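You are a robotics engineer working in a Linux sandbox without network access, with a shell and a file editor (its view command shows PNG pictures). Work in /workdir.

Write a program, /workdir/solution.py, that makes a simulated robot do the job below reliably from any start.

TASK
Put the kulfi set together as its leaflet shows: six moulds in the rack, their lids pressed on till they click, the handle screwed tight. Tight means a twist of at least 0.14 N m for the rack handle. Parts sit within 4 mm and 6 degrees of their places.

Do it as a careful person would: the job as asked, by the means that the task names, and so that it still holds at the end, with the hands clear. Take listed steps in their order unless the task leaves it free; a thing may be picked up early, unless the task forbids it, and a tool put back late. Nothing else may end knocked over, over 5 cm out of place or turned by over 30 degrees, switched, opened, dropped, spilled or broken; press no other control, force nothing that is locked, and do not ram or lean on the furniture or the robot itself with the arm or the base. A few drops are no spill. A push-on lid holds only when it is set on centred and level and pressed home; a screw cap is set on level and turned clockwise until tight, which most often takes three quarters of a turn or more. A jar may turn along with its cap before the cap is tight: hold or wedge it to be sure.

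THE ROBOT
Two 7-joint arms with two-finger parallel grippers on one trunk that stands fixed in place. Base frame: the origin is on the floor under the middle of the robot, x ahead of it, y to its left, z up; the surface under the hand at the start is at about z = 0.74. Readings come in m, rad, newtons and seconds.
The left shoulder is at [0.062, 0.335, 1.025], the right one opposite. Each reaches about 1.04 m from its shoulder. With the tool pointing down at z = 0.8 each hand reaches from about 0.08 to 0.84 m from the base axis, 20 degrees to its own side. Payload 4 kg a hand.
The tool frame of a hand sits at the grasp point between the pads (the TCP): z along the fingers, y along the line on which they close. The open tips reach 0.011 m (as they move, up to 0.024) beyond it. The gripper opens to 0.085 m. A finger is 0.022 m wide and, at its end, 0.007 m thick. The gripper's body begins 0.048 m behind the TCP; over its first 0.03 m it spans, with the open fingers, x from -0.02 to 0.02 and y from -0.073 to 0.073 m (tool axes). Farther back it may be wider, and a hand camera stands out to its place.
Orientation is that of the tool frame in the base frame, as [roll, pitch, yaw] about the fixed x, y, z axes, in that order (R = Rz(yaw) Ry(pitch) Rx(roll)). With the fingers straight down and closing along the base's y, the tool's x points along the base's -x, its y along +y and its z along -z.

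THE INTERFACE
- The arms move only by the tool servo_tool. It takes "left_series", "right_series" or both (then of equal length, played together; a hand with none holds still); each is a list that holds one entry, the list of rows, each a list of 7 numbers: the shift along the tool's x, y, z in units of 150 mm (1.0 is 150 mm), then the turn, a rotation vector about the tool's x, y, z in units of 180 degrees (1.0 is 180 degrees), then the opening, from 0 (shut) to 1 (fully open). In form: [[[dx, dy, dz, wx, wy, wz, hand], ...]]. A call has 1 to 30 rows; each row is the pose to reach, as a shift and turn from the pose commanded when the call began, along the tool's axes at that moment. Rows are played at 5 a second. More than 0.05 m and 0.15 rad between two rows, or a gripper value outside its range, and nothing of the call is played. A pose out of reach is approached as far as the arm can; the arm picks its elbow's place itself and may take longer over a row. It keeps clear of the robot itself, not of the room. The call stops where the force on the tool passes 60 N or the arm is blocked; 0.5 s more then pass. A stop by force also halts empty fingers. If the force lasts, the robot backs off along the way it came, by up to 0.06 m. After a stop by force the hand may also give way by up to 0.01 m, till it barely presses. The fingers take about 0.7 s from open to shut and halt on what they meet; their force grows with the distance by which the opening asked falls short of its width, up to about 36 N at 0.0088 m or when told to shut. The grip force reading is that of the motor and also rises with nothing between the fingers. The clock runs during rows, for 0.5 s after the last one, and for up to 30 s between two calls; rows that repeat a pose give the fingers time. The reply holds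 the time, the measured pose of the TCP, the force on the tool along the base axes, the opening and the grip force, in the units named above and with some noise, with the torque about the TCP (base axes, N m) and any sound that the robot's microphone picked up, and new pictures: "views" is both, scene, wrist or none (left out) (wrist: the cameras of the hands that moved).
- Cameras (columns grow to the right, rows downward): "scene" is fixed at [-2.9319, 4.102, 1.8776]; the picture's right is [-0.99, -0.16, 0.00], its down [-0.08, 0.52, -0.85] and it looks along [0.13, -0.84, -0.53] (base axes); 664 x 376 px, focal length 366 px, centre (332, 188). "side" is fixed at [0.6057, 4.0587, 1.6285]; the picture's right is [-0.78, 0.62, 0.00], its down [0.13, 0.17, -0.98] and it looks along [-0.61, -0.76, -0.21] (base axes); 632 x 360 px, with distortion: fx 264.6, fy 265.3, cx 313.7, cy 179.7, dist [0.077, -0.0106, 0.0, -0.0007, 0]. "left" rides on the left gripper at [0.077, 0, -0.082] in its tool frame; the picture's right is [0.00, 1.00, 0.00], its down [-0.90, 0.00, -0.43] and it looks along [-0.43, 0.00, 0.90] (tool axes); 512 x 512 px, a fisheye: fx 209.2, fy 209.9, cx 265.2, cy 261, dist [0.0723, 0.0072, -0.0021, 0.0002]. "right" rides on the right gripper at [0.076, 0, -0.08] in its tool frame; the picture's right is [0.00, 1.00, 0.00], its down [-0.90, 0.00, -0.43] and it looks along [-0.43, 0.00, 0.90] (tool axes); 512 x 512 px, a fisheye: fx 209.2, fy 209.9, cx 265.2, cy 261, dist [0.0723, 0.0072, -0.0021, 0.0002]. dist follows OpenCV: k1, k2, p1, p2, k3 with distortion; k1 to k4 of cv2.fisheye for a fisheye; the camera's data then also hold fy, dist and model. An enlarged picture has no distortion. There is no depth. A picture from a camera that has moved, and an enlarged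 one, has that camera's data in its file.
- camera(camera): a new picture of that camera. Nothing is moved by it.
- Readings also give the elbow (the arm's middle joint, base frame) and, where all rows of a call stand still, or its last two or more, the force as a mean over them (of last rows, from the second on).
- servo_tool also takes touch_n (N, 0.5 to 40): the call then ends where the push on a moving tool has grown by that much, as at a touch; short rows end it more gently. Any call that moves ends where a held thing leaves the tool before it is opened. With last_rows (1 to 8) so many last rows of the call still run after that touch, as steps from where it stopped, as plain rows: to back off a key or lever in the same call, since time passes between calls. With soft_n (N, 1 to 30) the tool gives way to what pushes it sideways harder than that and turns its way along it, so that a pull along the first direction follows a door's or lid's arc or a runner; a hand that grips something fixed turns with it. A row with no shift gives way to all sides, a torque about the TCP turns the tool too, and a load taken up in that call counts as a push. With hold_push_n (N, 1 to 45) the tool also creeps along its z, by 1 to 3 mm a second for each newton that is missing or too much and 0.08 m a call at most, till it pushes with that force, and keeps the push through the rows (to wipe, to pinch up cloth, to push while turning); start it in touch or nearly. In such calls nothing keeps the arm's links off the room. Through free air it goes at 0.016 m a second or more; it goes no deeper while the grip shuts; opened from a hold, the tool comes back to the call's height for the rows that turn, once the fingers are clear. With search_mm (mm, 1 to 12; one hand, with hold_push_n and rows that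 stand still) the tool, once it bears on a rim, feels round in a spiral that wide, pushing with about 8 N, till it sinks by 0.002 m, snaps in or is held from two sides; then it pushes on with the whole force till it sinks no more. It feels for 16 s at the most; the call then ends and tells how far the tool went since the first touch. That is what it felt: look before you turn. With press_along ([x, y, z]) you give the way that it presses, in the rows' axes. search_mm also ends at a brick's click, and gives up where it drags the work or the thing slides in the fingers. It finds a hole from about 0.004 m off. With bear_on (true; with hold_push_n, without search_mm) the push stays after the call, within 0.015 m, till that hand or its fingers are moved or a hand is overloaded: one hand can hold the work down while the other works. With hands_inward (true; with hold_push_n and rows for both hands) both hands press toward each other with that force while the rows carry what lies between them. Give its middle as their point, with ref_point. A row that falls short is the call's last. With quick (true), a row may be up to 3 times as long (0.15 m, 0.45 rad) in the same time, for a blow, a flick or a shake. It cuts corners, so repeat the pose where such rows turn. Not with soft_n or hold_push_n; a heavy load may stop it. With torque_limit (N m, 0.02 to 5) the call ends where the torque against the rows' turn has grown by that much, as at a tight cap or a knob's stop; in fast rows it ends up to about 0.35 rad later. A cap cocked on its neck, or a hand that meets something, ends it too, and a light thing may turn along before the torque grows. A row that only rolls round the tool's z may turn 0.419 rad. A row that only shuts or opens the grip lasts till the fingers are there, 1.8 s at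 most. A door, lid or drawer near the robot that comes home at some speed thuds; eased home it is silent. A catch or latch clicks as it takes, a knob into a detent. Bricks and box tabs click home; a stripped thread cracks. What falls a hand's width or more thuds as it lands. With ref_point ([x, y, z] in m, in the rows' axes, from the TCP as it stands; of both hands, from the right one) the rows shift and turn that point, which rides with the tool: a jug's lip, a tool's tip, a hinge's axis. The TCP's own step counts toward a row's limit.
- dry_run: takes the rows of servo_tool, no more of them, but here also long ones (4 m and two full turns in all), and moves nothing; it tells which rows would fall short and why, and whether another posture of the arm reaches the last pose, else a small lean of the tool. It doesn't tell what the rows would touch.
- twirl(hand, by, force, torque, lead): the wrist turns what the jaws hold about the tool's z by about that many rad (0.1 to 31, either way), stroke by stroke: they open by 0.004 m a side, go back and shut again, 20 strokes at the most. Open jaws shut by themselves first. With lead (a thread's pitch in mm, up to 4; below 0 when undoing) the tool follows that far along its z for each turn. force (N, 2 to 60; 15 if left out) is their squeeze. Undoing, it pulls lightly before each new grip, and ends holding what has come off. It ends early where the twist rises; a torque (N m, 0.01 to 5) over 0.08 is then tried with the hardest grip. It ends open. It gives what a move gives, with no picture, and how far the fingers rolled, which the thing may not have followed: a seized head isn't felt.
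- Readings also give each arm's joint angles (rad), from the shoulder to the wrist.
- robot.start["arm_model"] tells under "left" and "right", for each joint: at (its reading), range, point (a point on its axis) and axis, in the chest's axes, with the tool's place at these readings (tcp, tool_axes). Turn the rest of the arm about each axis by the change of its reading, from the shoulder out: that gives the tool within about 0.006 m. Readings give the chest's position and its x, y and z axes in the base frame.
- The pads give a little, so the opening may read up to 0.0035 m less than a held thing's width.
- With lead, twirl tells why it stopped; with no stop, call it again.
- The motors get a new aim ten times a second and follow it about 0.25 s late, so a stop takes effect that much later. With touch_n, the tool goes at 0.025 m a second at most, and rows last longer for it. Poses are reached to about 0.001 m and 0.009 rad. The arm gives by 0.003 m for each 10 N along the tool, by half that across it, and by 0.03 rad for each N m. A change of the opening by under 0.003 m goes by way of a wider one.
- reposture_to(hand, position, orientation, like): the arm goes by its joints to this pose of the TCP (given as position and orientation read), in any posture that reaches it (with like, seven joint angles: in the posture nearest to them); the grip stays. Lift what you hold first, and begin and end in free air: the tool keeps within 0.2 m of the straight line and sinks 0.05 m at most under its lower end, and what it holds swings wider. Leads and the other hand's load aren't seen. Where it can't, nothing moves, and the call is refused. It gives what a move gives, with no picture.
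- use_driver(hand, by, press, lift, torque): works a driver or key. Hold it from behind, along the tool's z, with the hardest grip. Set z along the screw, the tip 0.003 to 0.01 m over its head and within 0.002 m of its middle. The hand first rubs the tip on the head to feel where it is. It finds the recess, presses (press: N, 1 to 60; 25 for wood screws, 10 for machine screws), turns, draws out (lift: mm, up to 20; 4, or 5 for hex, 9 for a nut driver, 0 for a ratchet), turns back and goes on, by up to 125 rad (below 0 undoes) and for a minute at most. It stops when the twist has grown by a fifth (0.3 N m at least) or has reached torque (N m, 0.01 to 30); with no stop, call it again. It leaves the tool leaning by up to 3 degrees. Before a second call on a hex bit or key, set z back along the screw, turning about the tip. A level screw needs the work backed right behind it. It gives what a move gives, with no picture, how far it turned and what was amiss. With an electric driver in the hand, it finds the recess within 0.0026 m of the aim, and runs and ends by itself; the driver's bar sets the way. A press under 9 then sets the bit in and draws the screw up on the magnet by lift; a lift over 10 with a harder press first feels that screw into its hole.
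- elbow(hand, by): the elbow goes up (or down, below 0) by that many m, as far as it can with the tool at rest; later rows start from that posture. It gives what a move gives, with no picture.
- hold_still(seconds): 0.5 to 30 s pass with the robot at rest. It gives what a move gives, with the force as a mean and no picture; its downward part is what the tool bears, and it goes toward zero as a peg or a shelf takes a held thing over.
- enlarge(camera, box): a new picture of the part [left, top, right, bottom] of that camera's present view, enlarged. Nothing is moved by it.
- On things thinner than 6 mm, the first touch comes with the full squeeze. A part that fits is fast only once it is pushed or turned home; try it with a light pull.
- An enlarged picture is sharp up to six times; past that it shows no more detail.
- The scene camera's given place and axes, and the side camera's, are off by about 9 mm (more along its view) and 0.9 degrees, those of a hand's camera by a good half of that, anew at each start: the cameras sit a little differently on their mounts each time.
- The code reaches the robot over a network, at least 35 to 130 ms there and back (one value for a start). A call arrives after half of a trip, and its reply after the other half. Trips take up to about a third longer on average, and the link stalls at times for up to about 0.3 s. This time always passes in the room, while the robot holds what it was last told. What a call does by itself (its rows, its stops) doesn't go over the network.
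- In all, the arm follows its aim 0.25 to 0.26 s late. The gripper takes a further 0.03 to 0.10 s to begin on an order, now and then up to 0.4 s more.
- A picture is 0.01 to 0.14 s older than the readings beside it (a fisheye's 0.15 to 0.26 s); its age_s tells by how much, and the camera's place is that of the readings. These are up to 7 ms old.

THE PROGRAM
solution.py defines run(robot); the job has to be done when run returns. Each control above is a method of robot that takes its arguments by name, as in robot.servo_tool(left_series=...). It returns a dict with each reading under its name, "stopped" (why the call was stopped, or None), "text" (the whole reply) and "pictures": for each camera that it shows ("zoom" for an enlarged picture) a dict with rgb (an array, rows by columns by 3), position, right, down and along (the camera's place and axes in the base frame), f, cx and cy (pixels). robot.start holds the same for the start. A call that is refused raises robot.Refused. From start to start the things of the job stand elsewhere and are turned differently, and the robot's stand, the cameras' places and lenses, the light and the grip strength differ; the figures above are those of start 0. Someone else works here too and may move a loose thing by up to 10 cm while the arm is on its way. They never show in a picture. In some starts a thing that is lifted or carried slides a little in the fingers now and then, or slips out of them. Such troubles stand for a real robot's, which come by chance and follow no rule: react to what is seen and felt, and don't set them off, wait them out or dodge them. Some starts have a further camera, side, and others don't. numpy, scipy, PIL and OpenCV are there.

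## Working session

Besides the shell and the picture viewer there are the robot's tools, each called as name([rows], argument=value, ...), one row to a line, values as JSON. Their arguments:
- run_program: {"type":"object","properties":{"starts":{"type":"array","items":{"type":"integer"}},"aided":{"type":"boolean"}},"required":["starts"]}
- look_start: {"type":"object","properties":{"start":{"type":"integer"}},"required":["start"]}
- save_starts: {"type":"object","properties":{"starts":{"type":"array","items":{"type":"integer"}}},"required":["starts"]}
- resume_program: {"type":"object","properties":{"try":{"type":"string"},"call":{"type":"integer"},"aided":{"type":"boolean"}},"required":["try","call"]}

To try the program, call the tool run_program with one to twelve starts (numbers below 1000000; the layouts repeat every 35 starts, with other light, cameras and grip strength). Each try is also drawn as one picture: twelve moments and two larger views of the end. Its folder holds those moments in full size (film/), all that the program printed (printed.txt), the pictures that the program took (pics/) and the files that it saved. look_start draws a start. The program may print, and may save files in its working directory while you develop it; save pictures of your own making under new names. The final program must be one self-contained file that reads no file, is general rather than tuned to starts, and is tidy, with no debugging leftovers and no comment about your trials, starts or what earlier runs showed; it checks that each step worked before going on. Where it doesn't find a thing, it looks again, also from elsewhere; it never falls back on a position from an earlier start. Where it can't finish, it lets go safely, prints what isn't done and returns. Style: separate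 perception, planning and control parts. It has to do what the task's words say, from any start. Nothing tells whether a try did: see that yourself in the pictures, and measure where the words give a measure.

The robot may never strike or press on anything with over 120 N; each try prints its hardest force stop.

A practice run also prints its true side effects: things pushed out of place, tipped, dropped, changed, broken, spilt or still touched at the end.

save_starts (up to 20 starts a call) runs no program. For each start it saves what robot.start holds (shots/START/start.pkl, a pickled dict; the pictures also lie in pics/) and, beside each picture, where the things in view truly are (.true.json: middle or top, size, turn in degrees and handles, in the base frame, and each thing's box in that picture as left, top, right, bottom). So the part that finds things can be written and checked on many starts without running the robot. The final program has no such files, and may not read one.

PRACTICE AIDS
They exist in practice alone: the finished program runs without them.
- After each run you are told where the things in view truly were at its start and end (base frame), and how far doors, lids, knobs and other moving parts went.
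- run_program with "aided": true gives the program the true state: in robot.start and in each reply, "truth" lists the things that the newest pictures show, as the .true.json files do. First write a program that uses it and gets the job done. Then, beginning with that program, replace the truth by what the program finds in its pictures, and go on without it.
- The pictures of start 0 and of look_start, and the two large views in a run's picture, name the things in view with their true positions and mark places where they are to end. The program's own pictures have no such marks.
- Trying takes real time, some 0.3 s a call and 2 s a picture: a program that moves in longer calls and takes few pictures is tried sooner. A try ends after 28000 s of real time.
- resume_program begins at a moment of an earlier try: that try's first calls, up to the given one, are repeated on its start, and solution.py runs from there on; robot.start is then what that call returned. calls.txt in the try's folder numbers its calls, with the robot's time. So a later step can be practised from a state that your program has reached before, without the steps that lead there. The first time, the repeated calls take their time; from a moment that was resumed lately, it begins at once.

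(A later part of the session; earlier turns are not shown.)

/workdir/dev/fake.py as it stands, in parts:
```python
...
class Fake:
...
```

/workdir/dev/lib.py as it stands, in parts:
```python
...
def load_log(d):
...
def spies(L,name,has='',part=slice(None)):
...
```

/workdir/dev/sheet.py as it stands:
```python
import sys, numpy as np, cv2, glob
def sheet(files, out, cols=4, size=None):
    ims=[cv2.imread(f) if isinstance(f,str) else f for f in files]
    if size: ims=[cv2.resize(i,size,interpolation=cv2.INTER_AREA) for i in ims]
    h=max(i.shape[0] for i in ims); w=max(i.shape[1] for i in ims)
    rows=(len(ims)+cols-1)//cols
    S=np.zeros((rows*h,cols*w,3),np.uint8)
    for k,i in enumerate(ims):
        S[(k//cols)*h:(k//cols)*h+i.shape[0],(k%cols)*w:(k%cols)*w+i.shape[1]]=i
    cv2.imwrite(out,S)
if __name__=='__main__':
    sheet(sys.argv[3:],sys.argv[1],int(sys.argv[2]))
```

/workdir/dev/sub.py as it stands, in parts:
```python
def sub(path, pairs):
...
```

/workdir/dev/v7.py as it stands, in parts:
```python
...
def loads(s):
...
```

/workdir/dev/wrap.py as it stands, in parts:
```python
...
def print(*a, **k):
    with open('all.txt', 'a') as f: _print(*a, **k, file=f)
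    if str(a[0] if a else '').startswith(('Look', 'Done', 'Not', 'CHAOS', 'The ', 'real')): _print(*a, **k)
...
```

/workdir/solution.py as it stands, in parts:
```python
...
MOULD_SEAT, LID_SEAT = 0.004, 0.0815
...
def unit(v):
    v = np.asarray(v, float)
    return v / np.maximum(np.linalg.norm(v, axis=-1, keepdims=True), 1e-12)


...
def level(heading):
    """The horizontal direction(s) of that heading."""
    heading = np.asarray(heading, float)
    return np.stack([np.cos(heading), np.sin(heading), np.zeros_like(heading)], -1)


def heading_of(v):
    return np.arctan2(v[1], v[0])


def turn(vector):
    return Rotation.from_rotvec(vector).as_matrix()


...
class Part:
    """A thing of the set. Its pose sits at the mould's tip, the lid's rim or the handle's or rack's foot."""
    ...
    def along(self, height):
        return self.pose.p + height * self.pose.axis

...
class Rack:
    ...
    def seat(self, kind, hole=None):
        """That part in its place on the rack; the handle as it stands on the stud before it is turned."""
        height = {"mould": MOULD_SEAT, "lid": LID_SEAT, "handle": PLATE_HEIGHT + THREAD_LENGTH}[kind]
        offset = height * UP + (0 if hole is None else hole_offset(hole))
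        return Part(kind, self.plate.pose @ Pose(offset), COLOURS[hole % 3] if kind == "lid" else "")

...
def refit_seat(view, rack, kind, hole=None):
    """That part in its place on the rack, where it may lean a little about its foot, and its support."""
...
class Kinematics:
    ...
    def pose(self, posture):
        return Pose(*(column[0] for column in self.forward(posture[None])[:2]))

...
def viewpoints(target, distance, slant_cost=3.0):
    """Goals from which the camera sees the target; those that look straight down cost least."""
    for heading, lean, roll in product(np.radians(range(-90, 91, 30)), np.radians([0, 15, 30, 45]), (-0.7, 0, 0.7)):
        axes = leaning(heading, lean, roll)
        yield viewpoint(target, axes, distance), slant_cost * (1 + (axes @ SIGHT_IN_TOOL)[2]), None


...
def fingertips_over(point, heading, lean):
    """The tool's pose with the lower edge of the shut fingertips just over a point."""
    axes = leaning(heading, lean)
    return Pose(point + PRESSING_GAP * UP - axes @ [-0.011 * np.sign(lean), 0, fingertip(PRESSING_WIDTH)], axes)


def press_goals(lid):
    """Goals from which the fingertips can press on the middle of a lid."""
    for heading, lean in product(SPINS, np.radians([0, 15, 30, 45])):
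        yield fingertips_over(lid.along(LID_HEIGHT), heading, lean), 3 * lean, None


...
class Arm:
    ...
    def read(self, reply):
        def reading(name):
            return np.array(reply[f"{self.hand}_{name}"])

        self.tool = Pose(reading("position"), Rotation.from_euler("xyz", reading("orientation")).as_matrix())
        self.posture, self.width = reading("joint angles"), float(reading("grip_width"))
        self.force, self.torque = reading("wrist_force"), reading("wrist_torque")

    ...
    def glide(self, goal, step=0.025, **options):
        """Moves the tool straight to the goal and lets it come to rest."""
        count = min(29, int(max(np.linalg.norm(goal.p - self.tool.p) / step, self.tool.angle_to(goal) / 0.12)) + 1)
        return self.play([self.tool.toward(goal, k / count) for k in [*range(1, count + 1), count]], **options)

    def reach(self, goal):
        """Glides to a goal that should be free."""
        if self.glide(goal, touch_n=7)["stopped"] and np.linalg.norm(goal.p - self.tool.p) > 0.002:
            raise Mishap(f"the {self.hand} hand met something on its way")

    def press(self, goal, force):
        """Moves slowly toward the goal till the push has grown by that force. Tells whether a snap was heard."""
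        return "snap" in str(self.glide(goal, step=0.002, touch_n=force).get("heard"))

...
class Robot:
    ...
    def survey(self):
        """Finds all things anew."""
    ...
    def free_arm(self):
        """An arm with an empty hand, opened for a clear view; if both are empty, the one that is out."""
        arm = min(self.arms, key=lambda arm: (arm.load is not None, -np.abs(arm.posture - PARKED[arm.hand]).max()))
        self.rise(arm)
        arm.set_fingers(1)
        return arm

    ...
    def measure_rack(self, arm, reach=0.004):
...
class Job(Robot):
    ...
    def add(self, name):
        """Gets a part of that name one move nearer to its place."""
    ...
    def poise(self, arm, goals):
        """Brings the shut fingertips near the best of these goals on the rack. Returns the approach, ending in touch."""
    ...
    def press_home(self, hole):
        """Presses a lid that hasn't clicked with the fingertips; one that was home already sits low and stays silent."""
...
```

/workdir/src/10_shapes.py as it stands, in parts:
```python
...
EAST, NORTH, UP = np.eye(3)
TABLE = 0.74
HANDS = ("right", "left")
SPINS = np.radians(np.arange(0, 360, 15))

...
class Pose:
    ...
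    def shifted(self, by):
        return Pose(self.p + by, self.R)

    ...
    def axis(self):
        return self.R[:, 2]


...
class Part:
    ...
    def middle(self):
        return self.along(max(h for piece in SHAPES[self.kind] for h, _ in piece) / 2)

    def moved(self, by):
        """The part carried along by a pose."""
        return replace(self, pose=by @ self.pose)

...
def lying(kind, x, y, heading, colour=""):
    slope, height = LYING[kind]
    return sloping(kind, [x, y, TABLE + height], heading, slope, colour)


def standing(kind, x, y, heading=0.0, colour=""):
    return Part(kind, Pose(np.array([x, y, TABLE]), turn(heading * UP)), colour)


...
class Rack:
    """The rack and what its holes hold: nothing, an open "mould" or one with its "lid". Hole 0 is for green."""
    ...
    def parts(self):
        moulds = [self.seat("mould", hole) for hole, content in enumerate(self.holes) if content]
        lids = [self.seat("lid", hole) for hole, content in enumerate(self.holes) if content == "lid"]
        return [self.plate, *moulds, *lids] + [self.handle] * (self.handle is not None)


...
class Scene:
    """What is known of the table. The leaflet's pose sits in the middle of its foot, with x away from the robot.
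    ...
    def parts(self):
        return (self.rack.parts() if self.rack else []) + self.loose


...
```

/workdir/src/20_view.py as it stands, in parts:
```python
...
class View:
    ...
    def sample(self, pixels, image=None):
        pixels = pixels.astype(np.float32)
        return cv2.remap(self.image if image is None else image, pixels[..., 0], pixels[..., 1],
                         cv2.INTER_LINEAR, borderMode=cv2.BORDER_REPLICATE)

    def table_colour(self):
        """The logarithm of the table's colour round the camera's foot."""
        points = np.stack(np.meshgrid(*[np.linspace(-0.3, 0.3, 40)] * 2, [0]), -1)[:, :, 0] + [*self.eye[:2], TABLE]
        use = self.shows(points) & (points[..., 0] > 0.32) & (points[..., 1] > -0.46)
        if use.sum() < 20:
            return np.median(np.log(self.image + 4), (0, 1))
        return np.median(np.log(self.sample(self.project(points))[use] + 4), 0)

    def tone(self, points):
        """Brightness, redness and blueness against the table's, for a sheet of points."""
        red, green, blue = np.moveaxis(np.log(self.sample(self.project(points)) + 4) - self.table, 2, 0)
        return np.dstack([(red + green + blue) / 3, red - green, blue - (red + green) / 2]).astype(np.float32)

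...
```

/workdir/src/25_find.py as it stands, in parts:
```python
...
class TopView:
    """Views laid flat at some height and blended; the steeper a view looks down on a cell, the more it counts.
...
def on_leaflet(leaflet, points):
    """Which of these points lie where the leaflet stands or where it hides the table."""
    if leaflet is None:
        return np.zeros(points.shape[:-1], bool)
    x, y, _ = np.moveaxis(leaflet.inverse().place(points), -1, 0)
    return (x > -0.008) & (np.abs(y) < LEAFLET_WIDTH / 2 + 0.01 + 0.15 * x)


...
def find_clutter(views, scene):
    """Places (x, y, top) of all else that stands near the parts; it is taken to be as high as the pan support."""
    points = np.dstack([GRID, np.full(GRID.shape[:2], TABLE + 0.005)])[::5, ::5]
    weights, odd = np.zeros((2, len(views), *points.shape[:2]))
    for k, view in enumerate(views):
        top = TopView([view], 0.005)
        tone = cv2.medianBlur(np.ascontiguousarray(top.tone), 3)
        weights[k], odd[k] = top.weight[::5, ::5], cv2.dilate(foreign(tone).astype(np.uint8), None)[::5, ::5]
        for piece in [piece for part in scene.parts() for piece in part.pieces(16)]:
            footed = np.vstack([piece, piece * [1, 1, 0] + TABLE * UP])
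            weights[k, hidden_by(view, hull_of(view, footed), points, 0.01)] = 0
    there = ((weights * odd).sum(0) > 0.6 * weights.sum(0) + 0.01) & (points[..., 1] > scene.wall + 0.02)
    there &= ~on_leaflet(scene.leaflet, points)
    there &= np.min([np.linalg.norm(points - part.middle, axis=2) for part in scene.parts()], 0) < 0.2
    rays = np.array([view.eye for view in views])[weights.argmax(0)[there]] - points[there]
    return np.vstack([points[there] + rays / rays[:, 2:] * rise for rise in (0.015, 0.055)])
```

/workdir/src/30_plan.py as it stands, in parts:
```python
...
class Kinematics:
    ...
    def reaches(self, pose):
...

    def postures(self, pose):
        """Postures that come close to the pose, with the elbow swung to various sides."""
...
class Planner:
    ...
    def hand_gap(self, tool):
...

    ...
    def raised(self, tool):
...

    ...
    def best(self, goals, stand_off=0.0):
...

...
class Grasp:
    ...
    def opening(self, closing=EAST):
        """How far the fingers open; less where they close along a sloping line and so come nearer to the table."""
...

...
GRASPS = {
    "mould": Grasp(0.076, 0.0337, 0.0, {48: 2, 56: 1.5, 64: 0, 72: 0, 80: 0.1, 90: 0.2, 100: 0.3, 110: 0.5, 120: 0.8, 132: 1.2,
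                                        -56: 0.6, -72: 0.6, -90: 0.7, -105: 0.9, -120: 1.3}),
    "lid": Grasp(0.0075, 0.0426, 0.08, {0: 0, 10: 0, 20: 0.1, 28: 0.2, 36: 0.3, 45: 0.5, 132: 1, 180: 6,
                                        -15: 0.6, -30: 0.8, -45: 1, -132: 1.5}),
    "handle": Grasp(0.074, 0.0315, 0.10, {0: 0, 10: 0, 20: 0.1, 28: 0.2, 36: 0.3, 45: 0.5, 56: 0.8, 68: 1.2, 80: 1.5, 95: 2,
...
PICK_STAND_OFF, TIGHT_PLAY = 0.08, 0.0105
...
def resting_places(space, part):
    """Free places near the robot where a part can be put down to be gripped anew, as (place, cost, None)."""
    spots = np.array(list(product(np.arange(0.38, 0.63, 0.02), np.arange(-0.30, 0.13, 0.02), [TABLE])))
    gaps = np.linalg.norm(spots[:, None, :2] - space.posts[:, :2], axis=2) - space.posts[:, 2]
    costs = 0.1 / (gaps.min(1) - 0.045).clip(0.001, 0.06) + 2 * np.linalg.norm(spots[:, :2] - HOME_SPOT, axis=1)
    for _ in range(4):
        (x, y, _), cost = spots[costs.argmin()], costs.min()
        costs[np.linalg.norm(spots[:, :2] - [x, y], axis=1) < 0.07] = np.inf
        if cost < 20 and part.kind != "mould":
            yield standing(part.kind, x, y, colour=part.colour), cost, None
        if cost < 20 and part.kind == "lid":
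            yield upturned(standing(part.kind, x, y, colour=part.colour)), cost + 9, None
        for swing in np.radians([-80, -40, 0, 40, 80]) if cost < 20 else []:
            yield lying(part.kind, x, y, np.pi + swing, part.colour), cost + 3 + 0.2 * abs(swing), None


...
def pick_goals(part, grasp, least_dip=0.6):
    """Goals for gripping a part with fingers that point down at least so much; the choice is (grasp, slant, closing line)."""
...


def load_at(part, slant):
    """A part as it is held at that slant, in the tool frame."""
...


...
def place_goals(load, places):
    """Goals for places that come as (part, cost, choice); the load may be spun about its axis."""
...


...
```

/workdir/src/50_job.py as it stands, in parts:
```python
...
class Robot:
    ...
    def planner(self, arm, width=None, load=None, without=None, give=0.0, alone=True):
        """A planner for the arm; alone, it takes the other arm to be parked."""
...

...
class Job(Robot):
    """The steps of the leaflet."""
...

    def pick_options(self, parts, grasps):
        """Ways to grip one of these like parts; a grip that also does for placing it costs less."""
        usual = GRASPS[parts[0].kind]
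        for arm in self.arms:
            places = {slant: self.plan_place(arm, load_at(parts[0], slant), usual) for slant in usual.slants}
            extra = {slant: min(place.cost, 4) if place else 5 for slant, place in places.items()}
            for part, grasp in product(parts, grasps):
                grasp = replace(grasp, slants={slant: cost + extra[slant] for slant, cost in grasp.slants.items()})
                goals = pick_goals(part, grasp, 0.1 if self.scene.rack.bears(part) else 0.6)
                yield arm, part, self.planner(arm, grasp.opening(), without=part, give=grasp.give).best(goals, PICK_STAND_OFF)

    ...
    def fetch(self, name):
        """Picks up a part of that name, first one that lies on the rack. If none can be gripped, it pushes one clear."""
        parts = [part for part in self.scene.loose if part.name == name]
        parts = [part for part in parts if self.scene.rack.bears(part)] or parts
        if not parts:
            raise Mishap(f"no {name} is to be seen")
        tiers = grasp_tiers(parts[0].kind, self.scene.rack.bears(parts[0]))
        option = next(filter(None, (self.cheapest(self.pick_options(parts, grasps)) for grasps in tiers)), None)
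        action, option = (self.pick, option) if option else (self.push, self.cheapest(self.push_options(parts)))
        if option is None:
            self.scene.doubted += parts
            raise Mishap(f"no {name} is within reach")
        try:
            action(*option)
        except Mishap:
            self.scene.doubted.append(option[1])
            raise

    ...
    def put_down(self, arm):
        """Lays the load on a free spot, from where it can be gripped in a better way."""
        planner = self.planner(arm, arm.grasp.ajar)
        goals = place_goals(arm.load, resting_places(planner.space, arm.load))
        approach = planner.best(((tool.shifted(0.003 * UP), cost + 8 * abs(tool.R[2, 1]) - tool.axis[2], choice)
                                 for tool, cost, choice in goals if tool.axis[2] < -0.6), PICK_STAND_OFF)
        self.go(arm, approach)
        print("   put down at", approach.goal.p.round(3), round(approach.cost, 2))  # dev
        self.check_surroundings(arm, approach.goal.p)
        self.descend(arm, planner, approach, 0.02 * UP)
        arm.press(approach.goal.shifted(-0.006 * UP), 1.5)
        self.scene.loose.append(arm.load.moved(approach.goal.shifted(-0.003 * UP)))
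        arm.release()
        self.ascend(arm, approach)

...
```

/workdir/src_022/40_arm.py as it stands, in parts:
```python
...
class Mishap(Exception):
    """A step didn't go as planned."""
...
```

```bash
cd /workdir && cat > dev/t2.py <<'E'
from fake import *
j=Job(Fake(2))
rack=Rack(standing('rack',0.534,-0.128,np.radians(83)),('mould',)*4+('','mould'))
for x in (0.219,0.24,0.27):
  for hd in (-41,139):
    part=lying('mould',x,-0.004,np.radians(hd))
    j.scene=Scene(-0.5,Pose(np.array([0.9,-.15,.74])),rack,[part])
    for arm in j.arms:
        g=GRASPS['mould']; P=j.planner(arm,g.opening(),without=part)
        G=list(pick_goals(part,g)); n=[0]*5
        for goal,c,ch in G:
            hover=P.raised(goal.shifted(-0.08*goal.axis))
            n[0]+=1
            if not P.kinematics.reaches(goal): continue
            n[1]+=1
            if not P.kinematics.reaches(hover): continue
            n[2]+=1
            if P.hand_gap(goal)<0.0025: continue
            n[3]+=1
            if len(P.kinematics.postures(goal)): n[4]+=1
        ap=P.best(G,0.08)
        print(x,hd,arm.hand,n,ap and (round(ap.cost,2),ap.choice[1]))
print(j.arms[0].kinematics.limits, j.arms[0].kinematics.upper_arm,j.arms[0].kinematics.forearm,j.arms[0].kinematics.hand)
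E
python dev/t2.py; cat > dev/t3.py <<'E'
from lib import *
L=load_log('025_start142')
S=spies(L,'find_on_table',part=slice(-1,None))
(views,scene,wanted),found=S[0]
print(scene.clutter[(scene.clutter[:,0]<0.35)][:,:2].round(2).tolist()[:60], len(scene.clutter))
top=TopView(views,0.013)
im=np.clip(128+top.tone[...,0]*100,0,255).astype(np.uint8)[::-1,::-1]
cv2.imwrite('dev/a.png',im)
E
python dev/t3.py
```

```text
0.219 -41 right [75, 72, 72, 60, 55] (np.float64(0.79), 64)
0.219 -41 left [75, 61, 61, 53, 51] (np.float64(0.64), 64)
0.219 139 right [75, 72, 72, 49, 46] (np.float64(0.99), 100)
0.219 139 left [75, 55, 55, 40, 40] (np.float64(0.88), 100)
0.24 -41 right [75, 75, 75, 69, 63] (np.float64(0.77), 64)
0.24 -41 left [75, 62, 62, 58, 54] (np.float64(0.63), 64)
0.24 139 right [75, 75, 75, 61, 57] (np.float64(0.85), 90)
0.24 139 left [75, 57, 57, 47, 45] (np.float64(0.82), 90)
0.27 -41 right [75, 75, 75, 75, 75] (np.float64(0.78), 64)
0.27 -41 left [75, 64, 63, 63, 60] (np.float64(0.64), 64)
0.27 139 right [75, 75, 75, 70, 70] (np.float64(0.69), 72)
0.27 139 left [75, 60, 60, 56, 53] (np.float64(0.75), 90)
[[-3.0543  3.0543]
 [-2.1991  2.1991]
 [-3.0543  3.0543]
 [ 0.0349  2.48  ]
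 [-3.0543  3.0543]
 [ 0.15    2.042 ]
 [-3.0543  3.0543]] 0.42078458023310805 0.31438730557045513 0.30950007475232777
[[0.17, 0.02], [0.17, 0.03], [0.17, 0.04], [0.17, 0.05], [0.17, 0.06], [0.17, 0.07], [0.17, 0.08], [0.17, 0.1], [0.17, 0.11], [0.17, 0.12], [0.17, 0.13], [0.17, 0.14], [0.17, 0.15], [0.17, 0.16], [0.17, 0.17], [0.17, 0.17], [0.17, 0.18], [0.17, 0.19], [0.18, -0.0], [0.18, 0.01], [0.18, 0.02], [0.18, 0.03], [0.18, 0.04], [0.18, 0.05], [0.18, 0.06], [0.18, 0.07], [0.18, 0.08], [0.18, 0.1], [0.18, 0.11], [0.18, 0.12], [0.18, 0.13], [0.18, 0.14], [0.18, 0.15], [0.18, 0.16], [0.18, 0.17], [0.18, 0.17], [0.18, 0.18], [0.18, 0.19], [0.18, 0.2], [0.18, 0.21], [0.19, -0.01], [0.19, -0.0], [0.19, 0.01], [0.19, 0.02], [0.19, 0.03], [0.19, 0.04], [0.19, 0.05], [0.19, 0.06], [0.19, 0.07], [0.19, 0.08], [0.19, 0.1], [0.19, 0.11], [0.19, 0.12], [0.19, 0.13], [0.19, 0.14], [0.19, 0.15], [0.19, 0.16], [0.19, 0.17], [0.19, 0.17], [0.19, 0.18]] 354
```

View /workdir/dev/a.png

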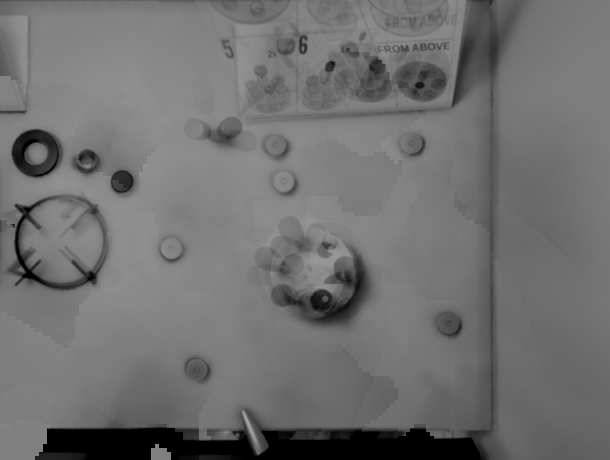

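```bash
cd /workdir && cat > dev/ed.py <<'E'
from sub import sub
sub('src/25_find.py',[
("""    there &= ~on_leaflet(scene.leaflet, points)
""","""    there &= (points[..., 0] > SURELY_TABLE) & ~on_leaflet(scene.leaflet, points)
""")])
sub('src/10_shapes.py',[
("""TABLE = 0.74
""","""TABLE = 0.74
SURELY_TABLE = 0.32    # nearer to the robot than this, the table may end
""")])
sub('src/20_view.py',[("(points[..., 0] > 0.32)","(points[..., 0] > SURELY_TABLE)")])
sub('src/30_plan.py',[
('''to be gripped anew, as (place, cost, None)."""''','''to be gripped anew, as (place, cost)."""'''),
("colour=part.colour), cost, None","colour=part.colour), cost"),
("cost + 9, None","cost + 9"),
("cost + 3 + 0.2 * abs(swing), None","cost + 3 + 0.2 * abs(swing)"),
])
sub('src/50_job.py',[
("""        goals = place_goals(arm.load, resting_places(planner.space, arm.load))
        approach = planner.best(((tool.shifted(0.003 * UP), cost + 8 * abs(tool.R[2, 1]) - tool.axis[2], choice)
                                 for tool, cost, choice in goals if tool.axis[2] < -0.6), PICK_STAND_OFF)
""","""        costs = dict(resting_places(planner.space, arm.load))
        places = [(place, costs[place] + 2 * (pick.cost if pick else 10), None)
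                  for _, place, pick in self.pick_options(arm.load, costs, [GRASPS[arm.load.kind]])]
        approach = planner.best(((tool.shifted(0.003 * UP), cost + 8 * abs(tool.R[2, 1]) - tool.axis[2], None)
                                 for tool, cost, _ in place_goals(arm.load, places) if tool.axis[2] < -0.6), PICK_STAND_OFF)
"""),
('''    def pick_options(self, parts, grasps):
        """Ways to grip one of these like parts; a grip that also does for placing it costs less."""
        usual = GRASPS[parts[0].kind]
''','''    def pick_options(self, sample, parts, grasps):
        """Ways to grip one of these parts, which are like the sample; a grip that also does for placing it costs less."""
        usual = GRASPS[sample.kind]
'''),
("load_at(parts[0], slant)","load_at(sample, slant)"),
("self.pick_options(parts, grasps)) for","self.pick_options(parts[0], parts, grasps)) for"),
])
E
python dev/ed.py; cat > dev/t4.py <<'E'
from fake import *
L=load_log('025_start155')
S=spies(L,'find_on_table')
print(len(S))
(views,scene,wanted),found=S[3]
print(wanted,scene.rack.holes,[(p.name,p.middle.round(2)) for p in scene.loose])
j=Job(Fake(15)); j.scene=scene
arm=j.arms[0]; arm.grasp=GRASPS['mould']; arm.load=load_at(lying('mould',0,0,0),80); arm.width=0.034; arm.opening=0
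def go(arm,ap): print('put down',ap.goal.p,ap.cost,(arm.load.moved(ap.goal)).middle,'cpu',time.time()-t); j.part=arm.load.moved(ap.goal.shifted(-0.003*UP)); raise Mishap()
j.go=go; t=time.time()
try: j.put_down(arm)
except Mishap: pass
arm.load=None; j.scene.loose.append(j.part)
for a,p,ap in j.pick_options(j.part,[j.part],[GRASPS['mould']]): print(a.hand,ap and (ap.cost,ap.choice[1]))
E
python dev/t4.py; ls runs | grep 022
```

```text
10
{'mould': 4, 'green lid': 2, 'yellow lid': 2, 'pink lid': 2, 'handle': 1} ('mould', '', '', '', '', 'mould') [('handle', array([ 0.72, -0.2 ,  0.78])), ('green lid', array([ 0.5 , -0.44,  0.75])), ('green lid', array([0.79, 0.1 , 0.75])), ('mould', array([ 0.72, -0.05,  0.75])), ('yellow lid', array([0.31, 0.02, 0.75])), ('pink lid', array([ 0.42, -0.15,  0.75])), ('mould', array([ 0.59, -0.3 ,  0.75])), ('pink lid', array([ 0.53, -0.01,  0.75])), ('yellow lid', array([ 0.78, -0.27,  0.75])), ('mould', array([ 0.68, -0.35,  0.75]))]
put down [0.4942 0.087  0.7721] 10.470665115111329 [0.5    0.12   0.7552] cpu 8.881580591201782
right (np.float64(1.7667516945225197), 64)
left (np.float64(1.846817982313235), 64)
022_start105
022_start108
022_start110
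022_start111
022_start112
022_start114
022_start117
022_start118
022_start119
022_start121
022_start122
022_start123
```

```bash
cd /workdir && cat > dev/mkres.py <<'E'
"""python dev/mkres.py RUN BODYFILE : build a resume solution.py from just after the last lid was seated"""
from lib import *
import base64
d=sys.argv[1]; raw=pickle.load(open(f'/workdir/runs/{d}/log.pkl','rb'))
idx=[i for i,l in enumerate(raw) if l[0]=='spy' and l[1]=='refit_seat' and l[2][0][2]=='lid'][-1]
call=sum(1 for l in raw[:idx] if l[0] not in('spy','start'))
mounts=[l[2][1][0] for l in raw if l[0]=='spy' and l[1]=='calibrate']
rack=raw[idx][2][0][1]
st=raw[0][2]; last={}
for l in raw[:idx]:
    if l[0]!='spy' and isinstance(l[2],dict): last.update({k:v for k,v in l[2].items() if k.startswith(('left_','right_'))})
sc=[l[2][0][1] for l in raw[:idx] if l[0]=='spy' and l[1]=='find_on_table'][-1]
state=dict(start=st,last=last,mounts=mounts,rack=rack,wall=sc[1],leaflet=sc[2])
src=''.join(open(f).read() for f in sorted(glob.glob('/workdir/src/*.py')))
src+='''

def resumed(robot):
    import pickle, base64
    np.set_printoptions(precision=4, suppress=True, linewidth=170)
    s = pickle.loads(base64.b64decode(%r))
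    for p in s['start']['pictures'].values(): p['rgb'] = cv2.imdecode(np.frombuffer(p['rgb'], np.uint8), 1)
    class Proxy:
        start, Refused = s['start'], robot.Refused
        def __getattr__(self, name):
            def call(**a):
                r = getattr(robot, name)(**a); TRUTH[:] = r.get('truth') or TRUTH; return r
            return call
    job = Job(Proxy())
    for arm, mount in zip(job.arms, s['mounts']):
        arm.mount = np.array(mount); arm.read(s['last']); arm.opening = arm.width / 0.085; job.calibrated.add(arm)
    r = s['rack']; plate = Part('rack', Pose(r[1][2], r[1][3]))
    job.scene = Scene(s['wall'], Pose(*s['leaflet']), Rack(plate, ('lid',) * 6)); job.clicked = set(range(6))
    return job
TRUTH = []
''' % base64.b64encode(pickle.dumps(state))
src+=open(sys.argv[2]).read()
open('/workdir/solution.py','w').write(src); print('call',call,'of',d)
E
cat > dev/body1.py <<'E'
def report(job, what):
    arm = job.free_arm()
    job.go(arm, job.planner(arm).best(viewpoints(job.scene.rack.plate.along(LID_SEAT), 0.25, slant_cost=8)))
    view = job.measure_rack(arm); rack = job.scene.rack
    print('==', what)
    for h in range(6):
        p, s = refit_seat(view, rack, 'lid', h); seat = rack.seat('lid', h)
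        T = [t for t in TRUTH if 'mould' in t['name'] and np.linalg.norm(np.array(t['centre'][:2]) - seat.middle[:2]) < 0.02]
        print('  ', h, ((p.middle - seat.middle) * 1000).round(1), round(s, 2), [((np.array(t['centre']) - seat.middle) * 1000).round(1).tolist() for t in T])
    return view
def run(robot):
    job = resumed(robot)
    job.survey()
    report(job, 'before'); print(TRUTH[1])
    for hole, way in ((1, 0.0), (4, 2.0), (2, 4.0)):
        lid = job.scene.rack.seat('lid', hole); arm = job.arms[0]
        ap = job.poise(arm, press_goals(lid))
        arm.press(ap.goal.shifted(-0.005 * UP), 2)
        arm.glide(arm.tool.shifted(0.008 * level(way)), step=0.002)
        print('dragged', arm.force)
        arm.glide(arm.tool.shifted(0.03 * UP))
    report(job, 'dragged')
    for hole in (1, 4, 2):
        try: job.press_home(hole)
        except Mishap as m: print(m)
    report(job, 'pressed')
E
python dev/mkres.py 022_start108 dev/body1.py && python -m py_compile solution.py; wc -c solution.py; grep -n "" runs/022_start108/calls.txt | sed -n '1,3p'
```

```text
109699 solution.py
1:1 11.8 s reposture_to
2:2 15.7 s reposture_to
3:3 16.7 s hold_stillTraceback (most recent call last):
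  File "/workdir/dev/mkres.py", line 12, in <module>
    sc=[l[2][0][1] for l in raw[:idx] if l[0]=='spy' and l[1]=='find_on_table'][-1]
       ~~~~~~~~~~~~~~~~~~~~~~~~~~~~~~~~~~~~~~~~~~~~~~~~~~~~~~~~~~~~~~~~~~~~~~~~^^^^
IndexError: list index out of range
```

```bash
cd /workdir && python - <<'E'
import pickle,collections
raw=pickle.load(open('runs/022_start108/log.pkl','rb'))
print(collections.Counter(l[1] for l in raw if l[0]=='spy'))
E
grep -m1 survey runs/022_start108/*.txt | cut -c1-150
```

```text
Counter({'refit': 63, 'refit_load': 26, 'refit_rack': 21, 'refit_seat': 19, 'find_rack': 2, 'calibrate': 2, 'find_loose': 1})
runs/022_start108/printed.txt:   survey -0.49199999999999977 [ 0.6174 -0.1128  0.74  ] [('green lid', [0.748, -0.407, 0.747]), ('green lid', [0.804, 0
```

```bash
cd /workdir && sed -i "s/l\[1\]=='find_on_table'/l[1] in ('find_on_table','find_loose')/" dev/mkres.py && python dev/mkres.py 022_start108 dev/body1.py && python -m py_compile solution.py; wc -c solution.py; wc -l runs/022_start108/calls.txt
```

```text
109699 solution.py
546 runs/022_start108/calls.txtTraceback (most recent call last):
  File "/workdir/dev/mkres.py", line 13, in <module>
    state=dict(start=st,last=last,mounts=mounts,rack=rack,wall=sc[1],leaflet=sc[2])
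                                                               ~~^^^
TypeError: 'NoneType' object is not subscriptable
```

```bash
cd /workdir && python - <<'E'
import pickle,collections
raw=pickle.load(open('runs/022_start108/log.pkl','rb'))
l=[l for l in raw if l[0]=='spy' and l[1]=='find_loose'][0]
print([ (type(x), x[0] if isinstance(x,tuple) else None) for x in l[2][0]])
E
sed -i "s/^sc=.*/sc=[x for l in raw[:idx] if l[0]=='spy' for x in l[2][0] if isinstance(x,tuple) and x[0]=='scene'][-1]/" dev/mkres.py && python dev/mkres.py 022_start108 dev/body1.py && python -m py_compile solution.py; wc -c solution.py
```

```text
[(<class 'list'>, None), (<class 'NoneType'>, None), (<class 'tuple'>, 'scene'), (<class 'list'>, None)]
call 346 of 022_start108
892062 solution.py
```

resume_program(try="022_start108", call=346, aided=true)

```text
start 108: the program ran to its end; ended at 796 s after 77 calls; force stops 0; side effects: none; picture: runs/026_start108/film.png
truly, at the start (base frame, m): kulfi rack middle [0.618, -0.113, 0.773], turned -92.0 degrees; kulfi mould middle [0.424, -0.071, 0.752], turned 140.0 degrees; kulfi mould middle [0.524, -0.283, 0.752], turned -31.0 degrees; kulfi mould middle [0.551, 0.066, 0.752], turned 140.0 degrees; kulfi mould middle [0.618, -0.303, 0.752], turned -14.0 degrees; kulfi mould middle [0.708, 0.054, 0.752], turned 146.0 degrees; kulfi mould middle [0.696, -0.273, 0.752], turned -27.0 degrees; green mould lid middle [0.803, 0.072, 0.747], turned 7.0 degrees; yellow mould lid middle [0.436, -0.326, 0.747], turned -86.0 degrees; pink mould lid middle [0.698, 0.173, 0.747], turned 103.0 degrees; green mould lid middle [0.748, -0.407, 0.747], turned 63.0 degrees; yellow mould lid middle [0.803, 0.181, 0.747],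 turned -27.0 degrees; pink mould lid middle [0.764, -0.281, 0.747], turned -24.0 degrees; rack handle middle [0.784, -0.085, 0.783], turned 53.0 degrees; pan support middle [0.595, 0.38, 0.766], turned -90.0 degrees; crown cover middle [0.715, 0.255, 0.747], turned -90.0 degrees
truly, at the end (base frame, m): kulfi rack middle [0.619, -0.113, 0.773], turned -92.0 degrees; kulfi mould middle [0.671, -0.087, 0.787], turned -47.0 degrees; kulfi mould middle [0.669, -0.144, 0.787], turned 72.0 degrees; kulfi mould middle [0.622, -0.056, 0.787], turned -78.0 degrees; kulfi mould middle [0.567, -0.14, 0.787], turned -32.0 degrees; kulfi mould middle [0.615, -0.171, 0.787], turned 13.0 degrees; kulfi mould middle [0.57, -0.081, 0.787], turned -49.0 degrees; green mould lid middle [0.615, -0.171, 0.829], turned -10.0 degrees; yellow mould lid middle [0.669, -0.144, 0.829], turned -29.0 degrees; pink mould lid middle [0.567, -0.14, 0.829], turned 117.0 degrees; green mould lid middle [0.622, -0.056, 0.829], turned 90.0 degrees; yellow mould lid middle [0.57, -0.081, 0.829], turned -94.0 degrees; pink mould lid middle [0.671, -0.087, 0.829], turned 50.0 degrees; rack handle middle [0.784, -0.085, 0.783], turned 53.0 degrees; kulfi leaflet middle [0.95, -0.15, 0.873], turned -90.0 degrees; pan support middle [0.595, 0.38, 0.766], turned -90.0 degrees
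   rack quality 0.33 [np.float64(0.75), np.float64(0.66), np.float64(0.75)]
   survey -0.49199999999999977 [ 0.619  -0.1142  0.74  ] [('handle', [0.784, -0.086, 0.783])] 8
   rack 0.86 [-0.   0.4  0. ] 0.1
== before
   0 [-0.4 -0.7 -0.1] 0.93 [[-0.6, -0.1, -42.0], [-0.6, -0.1, 0.0]]
   1 [-0.5  0.8 -0. ] 0.89 [[-0.6, 0.7, -42.0], [-0.6, 0.7, 2.0]]
   2 [-0.5 -0.6 -0.3] 0.8 [[-1.0, -0.4, -42.0], [-1.0, -0.4, 0.0]]
   3 [-0.2  0.3 -0.3] 0.82 [[-0.4, 0.7, -42.0], [-0.4, 0.7, 0.0]]
   4 [ 1.2  1.  -0.2] 0.85 [[0.7, 1.9, -42.0], [0.7, 1.9, 0.0]]
   5 [ 0.1 -0.1 -0.1] 0.93 [[0.1, 1.0, -42.0], [0.1, 1.0, 0.0]]
{'name': 'kulfi mould', 'centre': [0.671, -0.087, 0.787], 'size': [0.035, 0.035, 0.086], 'yaw': -47.0, 'tilt': 0, 'foot_top_z': [0.744, 0.83]}
   rack 0.85 [-0.2  0.1  0. ] 0.5
dragged [ 0.5  0.5 -0.2]
   rack 0.72 [0.4 0.6 0. ] 0.2
dragged [-0.2 -0.3  0.8]
   rack 0.82 [-0.2 -0.6  0. ] 0.7
dragged [-0.4  0.3  1.4]
   rack 0.88 [-0.   0.3  0. ] 0.1
== dragged
   0 [-0.5 -0.7 -0.1] 0.91 [[-0.7, -0.4, -42.0], [-0.7, -0.4, 0.0]]
   1 [-0.6  0.4 -0.2] 0.85 [[-0.7, 0.3, -42.0], [-0.7, 0.3, 0.0]]
   2 [-0.5 -0.7 -0.4] 0.77 [[-1.1, -0.8, -42.0], [-1.1, -0.8, 0.0]]
   3 [-0.2  0.2 -0.3] 0.8 [[-0.3, 0.3, -42.0], [-0.3, 0.3, 0.0]]
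   4 [ 1.2  0.9 -0.2] 0.84 [[0.7, 1.6, -42.0], [0.7, 1.6, 0.0]]
   5 [ 0.1 -0.1 -0.1] 0.9 [[0.0, 0.7, -42.0], [0.0, 0.7, 0.0]]
   rack 0.86 [-0.4 -0.2  0. ] 0.8
   press home 1 False -0.8 [-1.6 -0.6 14.7]
   rack 0.7 [0.1 0.4 0. ] 0.4
   press home 4 False -0.8 [-1.6  0.5 12.3]
   rack 0.81 [ 0.3 -0.4  0. ] 0.4
   press home 2 False -0.9 [-1.9  0.4 13.3]
   rack 0.88 [-0.1  0.3  0. ] 0.0
== pressed
   0 [-0.5 -0.7 -0.1] 0.93 [[-0.6, -0.5, -42.0], [-0.6, -0.5, 0.0]]
   1 [-0.4  0.6 -0.1] 0.85 [[-0.6, 0.3, -42.0], [-0.6, 0.3, 0.0]]
   2 [-0.2 -0.5 -0.3] 0.81 [[0.0, -0.9, -42.0], [0.0, -0.9, 0.0]]
   3 [-0.2  0.1 -0.2] 0.83 [[-0.3, 0.2, -42.0], [-0.3, 0.2, 0.0]]
   4 [ 1.6  1.1 -0.2] 0.86 [[1.8, 1.4, -42.0], [1.8, 1.4, 0.0]]
   5 [ 0.1 -0.1 -0. ] 0.91 [[0.1, 0.6, -42.0], [0.1, 0.6, 0.0]]
```

```bash
cd /workdir && grep -E "press|seat lid" runs/022_start108/printed.txt; sed -n '340,352p' runs/026_start108/calls.txt; wc -l runs/026_start108/calls.txt; python - <<'E'
import pickle
raw=pickle.load(open('runs/022_start108/log.pkl','rb'))
n=0
for l in raw:
    if l[0] in('spy','start'): continue
    n+=1
    if isinstance(l[2],dict) and l[2].get('heard'): print(n,l[2]['t'],l[2]['heard'],l[2]['stopped'])
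E
ls runs/026_start108 runs/026_start108/pics | head -40
```

```text
   press True [0.  0.5 0.2] [-1.5 -0.8  5.6]
   seat lid 0 0.87 [ 0.8 -0.5 -0.1]
   press True [ 0.9 -0.1 -0.3] [-1.5  1.3  4.4]
   seat lid 3 0.89 [-0.4 -0.5  0. ]
   press True [0.5 0.6 0.3] [-0.6 -0.7  6.9]
   seat lid 4 0.94 [0.3 0.1 0.1]
   press True [ 0.1 -1.1 -0.5] [-0.7  0.9  5.6]
   seat lid 1 0.89 [ 0.  -1.4 -0.3]
   press True [-0.6 -0.5  0.2] [ 1.  -1.2  3.7]
   seat lid 5 0.85 [ 0.2 -1.3  0.4]
   press True [ 0.   0.3 -0.2] [0.  1.2 6.6]
   seat lid 2 0.87 [ 0.1 -0.5  0. ]
340 649.8 s servo_tool
341 650.9 s servo_tool
342 653.4 s servo_tool
343 655.0 s servo_tool
344 656.1 s servo_tool
345 657.3 s servo_tool
346 657.3 s enlarge
347 661.2 s reposture_to
348 662.2 s hold_still
349 662.2 s camera
350 665.0 s reposture_to
351 666.1 s hold_still
352 666.1 s camera
423 runs/026_start108/calls.txt
222 460.5 snap None
246 498.4 snap None
270 537.4 snap None
294 575.7 snap None
318 617.8 snap None
342 657.9 snap None
runs/026_start108:
calls.txt
film
film.png
pics
printed.txt
solution.py

runs/026_start108/pics:
388_zoom.json
388_zoom.png
391_left.json
391_left.png
395_left.json
395_left.png
398_left.json
398_left.png
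402_right.json
402_right.png
405_right.json
405_right.png
408_right.json
408_right.png
413_zoom.json
413_zoom.png
417_zoom.json
417_zoom.png
425_zoom.json
425_zoom.png
433_zoom.json
433_zoom.png
442_zoom.json
442_zoom.png
446_zoom.json
446_zoom.png
453_zoom.json
453_zoom.png
461_zoom.json
461_zoom.png
469_zoom.json
```

```bash
cd /workdir && cat > dev/t5.py <<'E'
import pickle,numpy as np,sys,glob
raw=pickle.load(open('runs/025_start140/log.pkl','rb'))
n=0; prev=None
for l in raw:
    if l[0] in('spy','start'): continue
    n+=1
    if not isinstance(l[2],dict): continue
    r=l[2]
    if r.get('heard'): print(n,r['t'],'heard',r['heard'])
    T=[(t['name'],t['centre'],t['tilt']) for t in r.get('truth') or [] if np.linalg.norm(np.array(t['centre'][:2])-[0.598,-0.1])<0.012]
    if T and T!=prev and r['t']>900: print(n,r['t'],l[0],T); prev=T
E
python dev/t5.py | tail -40
```

```text
Traceback (most recent call last):
  File "/workdir/dev/t5.py", line 11, in <module>
    if T and T!=prev and r['t']>900: print(n,r['t'],l[0],T); prev=T
                         ~^^^^^
KeyError: 't'
```

```bash
cd /workdir && sed -i "s/r\['t'\]>900/n>380/; s/r\['t'\]/r.get('t')/g" dev/t5.py; python dev/t5.py | tail -40 | cut -c1-200
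```

```text
381 868.0 reposture_to [('kulfi mould', [0.599, -0.097, 0.787], 0)]
429 968.8 heard snap
510 1136.3 heard snap
533 1172.0 heard snap
550 1201.8 reposture_to [('kulfi mould', [0.599, -0.097, 0.787], 0), ('yellow mould lid', [0.599, -0.097, 0.909], 1)]
555 1207.3 servo_tool [('kulfi mould', [0.599, -0.097, 0.787], 0), ('yellow mould lid', [0.601, -0.096, 0.853], 1)]
556 1208.6 servo_tool [('kulfi mould', [0.599, -0.097, 0.787], 0), ('yellow mould lid', [0.599, -0.096, 0.839], 1)]
557 1210.8 heard snap
557 1210.8 servo_tool [('kulfi mould', [0.598, -0.098, 0.787], 0), ('yellow mould lid', [0.598, -0.098, 0.829], 0)]
581 1253.0 heard snap
604 1287.2 heard snap
621 1314.2 reposture_to [('kulfi mould', [0.598, -0.098, 0.787], 0), ('yellow mould lid', [0.598, -0.098, 0.829], 0), ('rack handle', [0.607, -0.102, 0.93], 3)]
623 1316.6 servo_tool [('kulfi mould', [0.598, -0.098, 0.787], 0), ('yellow mould lid', [0.598, -0.098, 0.829], 0)]
624 1319.2 servo_tool [('kulfi mould', [0.598, -0.099, 0.787], 5), ('yellow mould lid', [0.597, -0.103, 0.83], 5)]
678 None enlarge [('yellow mould lid', [0.597, -0.103, 0.83], 5)]
684 None enlarge [('kulfi mould', [0.598, -0.099, 0.787], 5), ('yellow mould lid', [0.597, -0.103, 0.83], 5)]
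687 None enlarge [('yellow mould lid', [0.597, -0.103, 0.83], 5)]
691 None camera [('kulfi mould', [0.598, -0.099, 0.787], 5), ('yellow mould lid', [0.597, -0.103, 0.83], 5)]
726 1548.4 servo_tool [('kulfi mould', [0.598, -0.1, 0.787], 4), ('yellow mould lid', [0.598, -0.103, 0.83], 4)]
727 1549.6 servo_tool [('kulfi mould', [0.598, -0.1, 0.787], 3), ('yellow mould lid', [0.598, -0.103, 0.83], 3)]
```

```bash
cd /workdir && cat > dev/t5.py <<'E'
import pickle,numpy as np,sys,glob,collections
tot=collections.Counter()
for f in sorted(glob.glob('runs/02[345]_*/log.pkl')):
    raw=pickle.load(open(f,'rb')); n=0; seen=set()
    for l in raw:
        if l[0] in('spy','start'): continue
        n+=1
        if not isinstance(l[2],dict): continue
        r=l[2]; T=r.get('truth') or []
        M=[t for t in T if t['name']=='kulfi mould' and abs(t['centre'][2]-0.787)<0.003]
        for t in T:
            if 'lid' in t['name'] and l[0] in('enlarge','camera') and 0.82<t['centre'][2]<0.84:
                for m in M:
                    if np.linalg.norm(np.subtract(t['centre'],m['centre'])[:2])<0.006:
                        key=(t['name'],round(t['centre'][0],2),round(t['centre'][1],2),t['centre'][2],t['tilt'])
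                        if key not in seen:
                            seen.add(key); tot[(t['centre'][2],t['tilt'])]+=1
                            if t['centre'][2]>0.8295 or t['tilt']>2: print(f[5:17],n,t['name'],t['centre'],t['tilt'],m['centre'],m['tilt'])
print(tot)
E
python dev/t5.py | tail -40 | cut -c1-200
```

```text
024_start143 469 pink mould lid [0.668, -0.083, 0.83] 3 [0.668, -0.085, 0.787] 3
024_start143 538 pink mould lid [0.669, -0.084, 0.83] 2 [0.669, -0.086, 0.787] 2
024_start143 552 yellow mould lid [0.57, -0.083, 0.83] 2 [0.569, -0.082, 0.787] 2
024_start143 622 green mould lid [0.62, -0.057, 0.83] 3 [0.62, -0.055, 0.787] 3
024_start147 564 yellow mould lid [0.597, -0.111, 0.83] 5 [0.598, -0.114, 0.787] 5
024_start147 564 pink mould lid [0.599, -0.178, 0.83] 4 [0.601, -0.175, 0.787] 4
024_start147 632 pink mould lid [0.6, -0.178, 0.83] 5 [0.601, -0.175, 0.787] 5
024_start147 646 yellow mould lid [0.6, -0.116, 0.83] 2 [0.599, -0.115, 0.787] 2
024_start155 544 green mould lid [0.572, -0.081, 0.83] 6 [0.575, -0.085, 0.787] 6
024_start155 544 pink mould lid [0.63, -0.117, 0.83] 4 [0.628, -0.117, 0.787] 4
024_start155 544 pink mould lid [0.529, -0.171, 0.83] 5 [0.526, -0.173, 0.787] 5
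024_start155 612 pink mould lid [0.529, -0.171, 0.83] 4 [0.526, -0.173, 0.787] 4
024_start155 655 green mould lid [0.577, -0.089, 0.83] 4 [0.577, -0.086, 0.787] 4
024_start155 714 green mould lid [0.577, -0.089, 0.83] 3 [0.577, -0.086, 0.787] 3
025_start140 629 yellow mould lid [0.597, -0.103, 0.83] 5 [0.598, -0.099, 0.787] 5
025_start140 730 yellow mould lid [0.598, -0.103, 0.83] 3 [0.598, -0.1, 0.787] 3
025_start155 696 pink mould lid [0.531, -0.172, 0.83] 5 [0.529, -0.174, 0.787] 5
Counter({(0.829, 0): 76, (0.83, 5): 5, (0.83, 3): 4, (0.83, 4): 4, (0.83, 2): 3, (0.83, 6): 1})
```

```bash
cd /workdir && cat > dev/body1.py <<'E'
def report(job, what):
    arm = job.free_arm()
    job.go(arm, job.planner(arm).best(viewpoints(job.scene.rack.plate.along(LID_SEAT), 0.25, slant_cost=8)))
    view = job.measure_rack(arm); rack = job.scene.rack
    print('==', what)
    for h in range(6):
        p, s = refit_seat(view, rack, 'lid', h); seat = rack.seat('lid', h)
        T = [t for t in TRUTH if 'lid' in t['name'] and np.linalg.norm(np.array(t['centre'][:2]) - seat.middle[:2]) < 0.02]
        print('  ', h, ((p.middle - seat.middle) * 1000).round(1), round(s, 2), [(((np.array(t['centre']) - seat.middle) * 1000).round(1).tolist(), t['tilt']) for t in T])
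    return view
def run(robot):
    job = resumed(robot)
    job.survey()
    report(job, 'before')
    for hole, way in ((1, 0.0), (4, 0.5), (2, -0.5)):
        lid = job.scene.rack.seat('lid', hole); arm = job.arms[0]
        out = turn(way * UP) @ unit((lid.middle - job.scene.rack.plate.pose.p) * [1, 1, 0])
        point = lid.middle + 0.037 * out - 0.008 * UP
        ap = job.poise(arm, [(fingertips_over(point, heading_of(out) + k * np.pi / 2, 0), 0, None) for k in (1, -1)])
        arm.reach(ap.goal.shifted(0.005 * UP))
        r = arm.glide(arm.tool.shifted(-0.0115 * out), step=0.001, touch_n=3)
        print('pushed', arm.force, r['stopped'], r.get('heard'))
        arm.glide(arm.tool.shifted(0.01 * out))
        arm.glide(arm.tool.shifted(0.04 * UP))
    report(job, 'pushed')
    for hole in (1, 4, 2):
        try: job.press_home(hole)
        except Mishap as m: print(m)
    report(job, 'pressed')
E
python dev/mkres.py 022_start108 dev/body1.py && python -m py_compile solution.py
```

```text
call 346 of 022_start108
```

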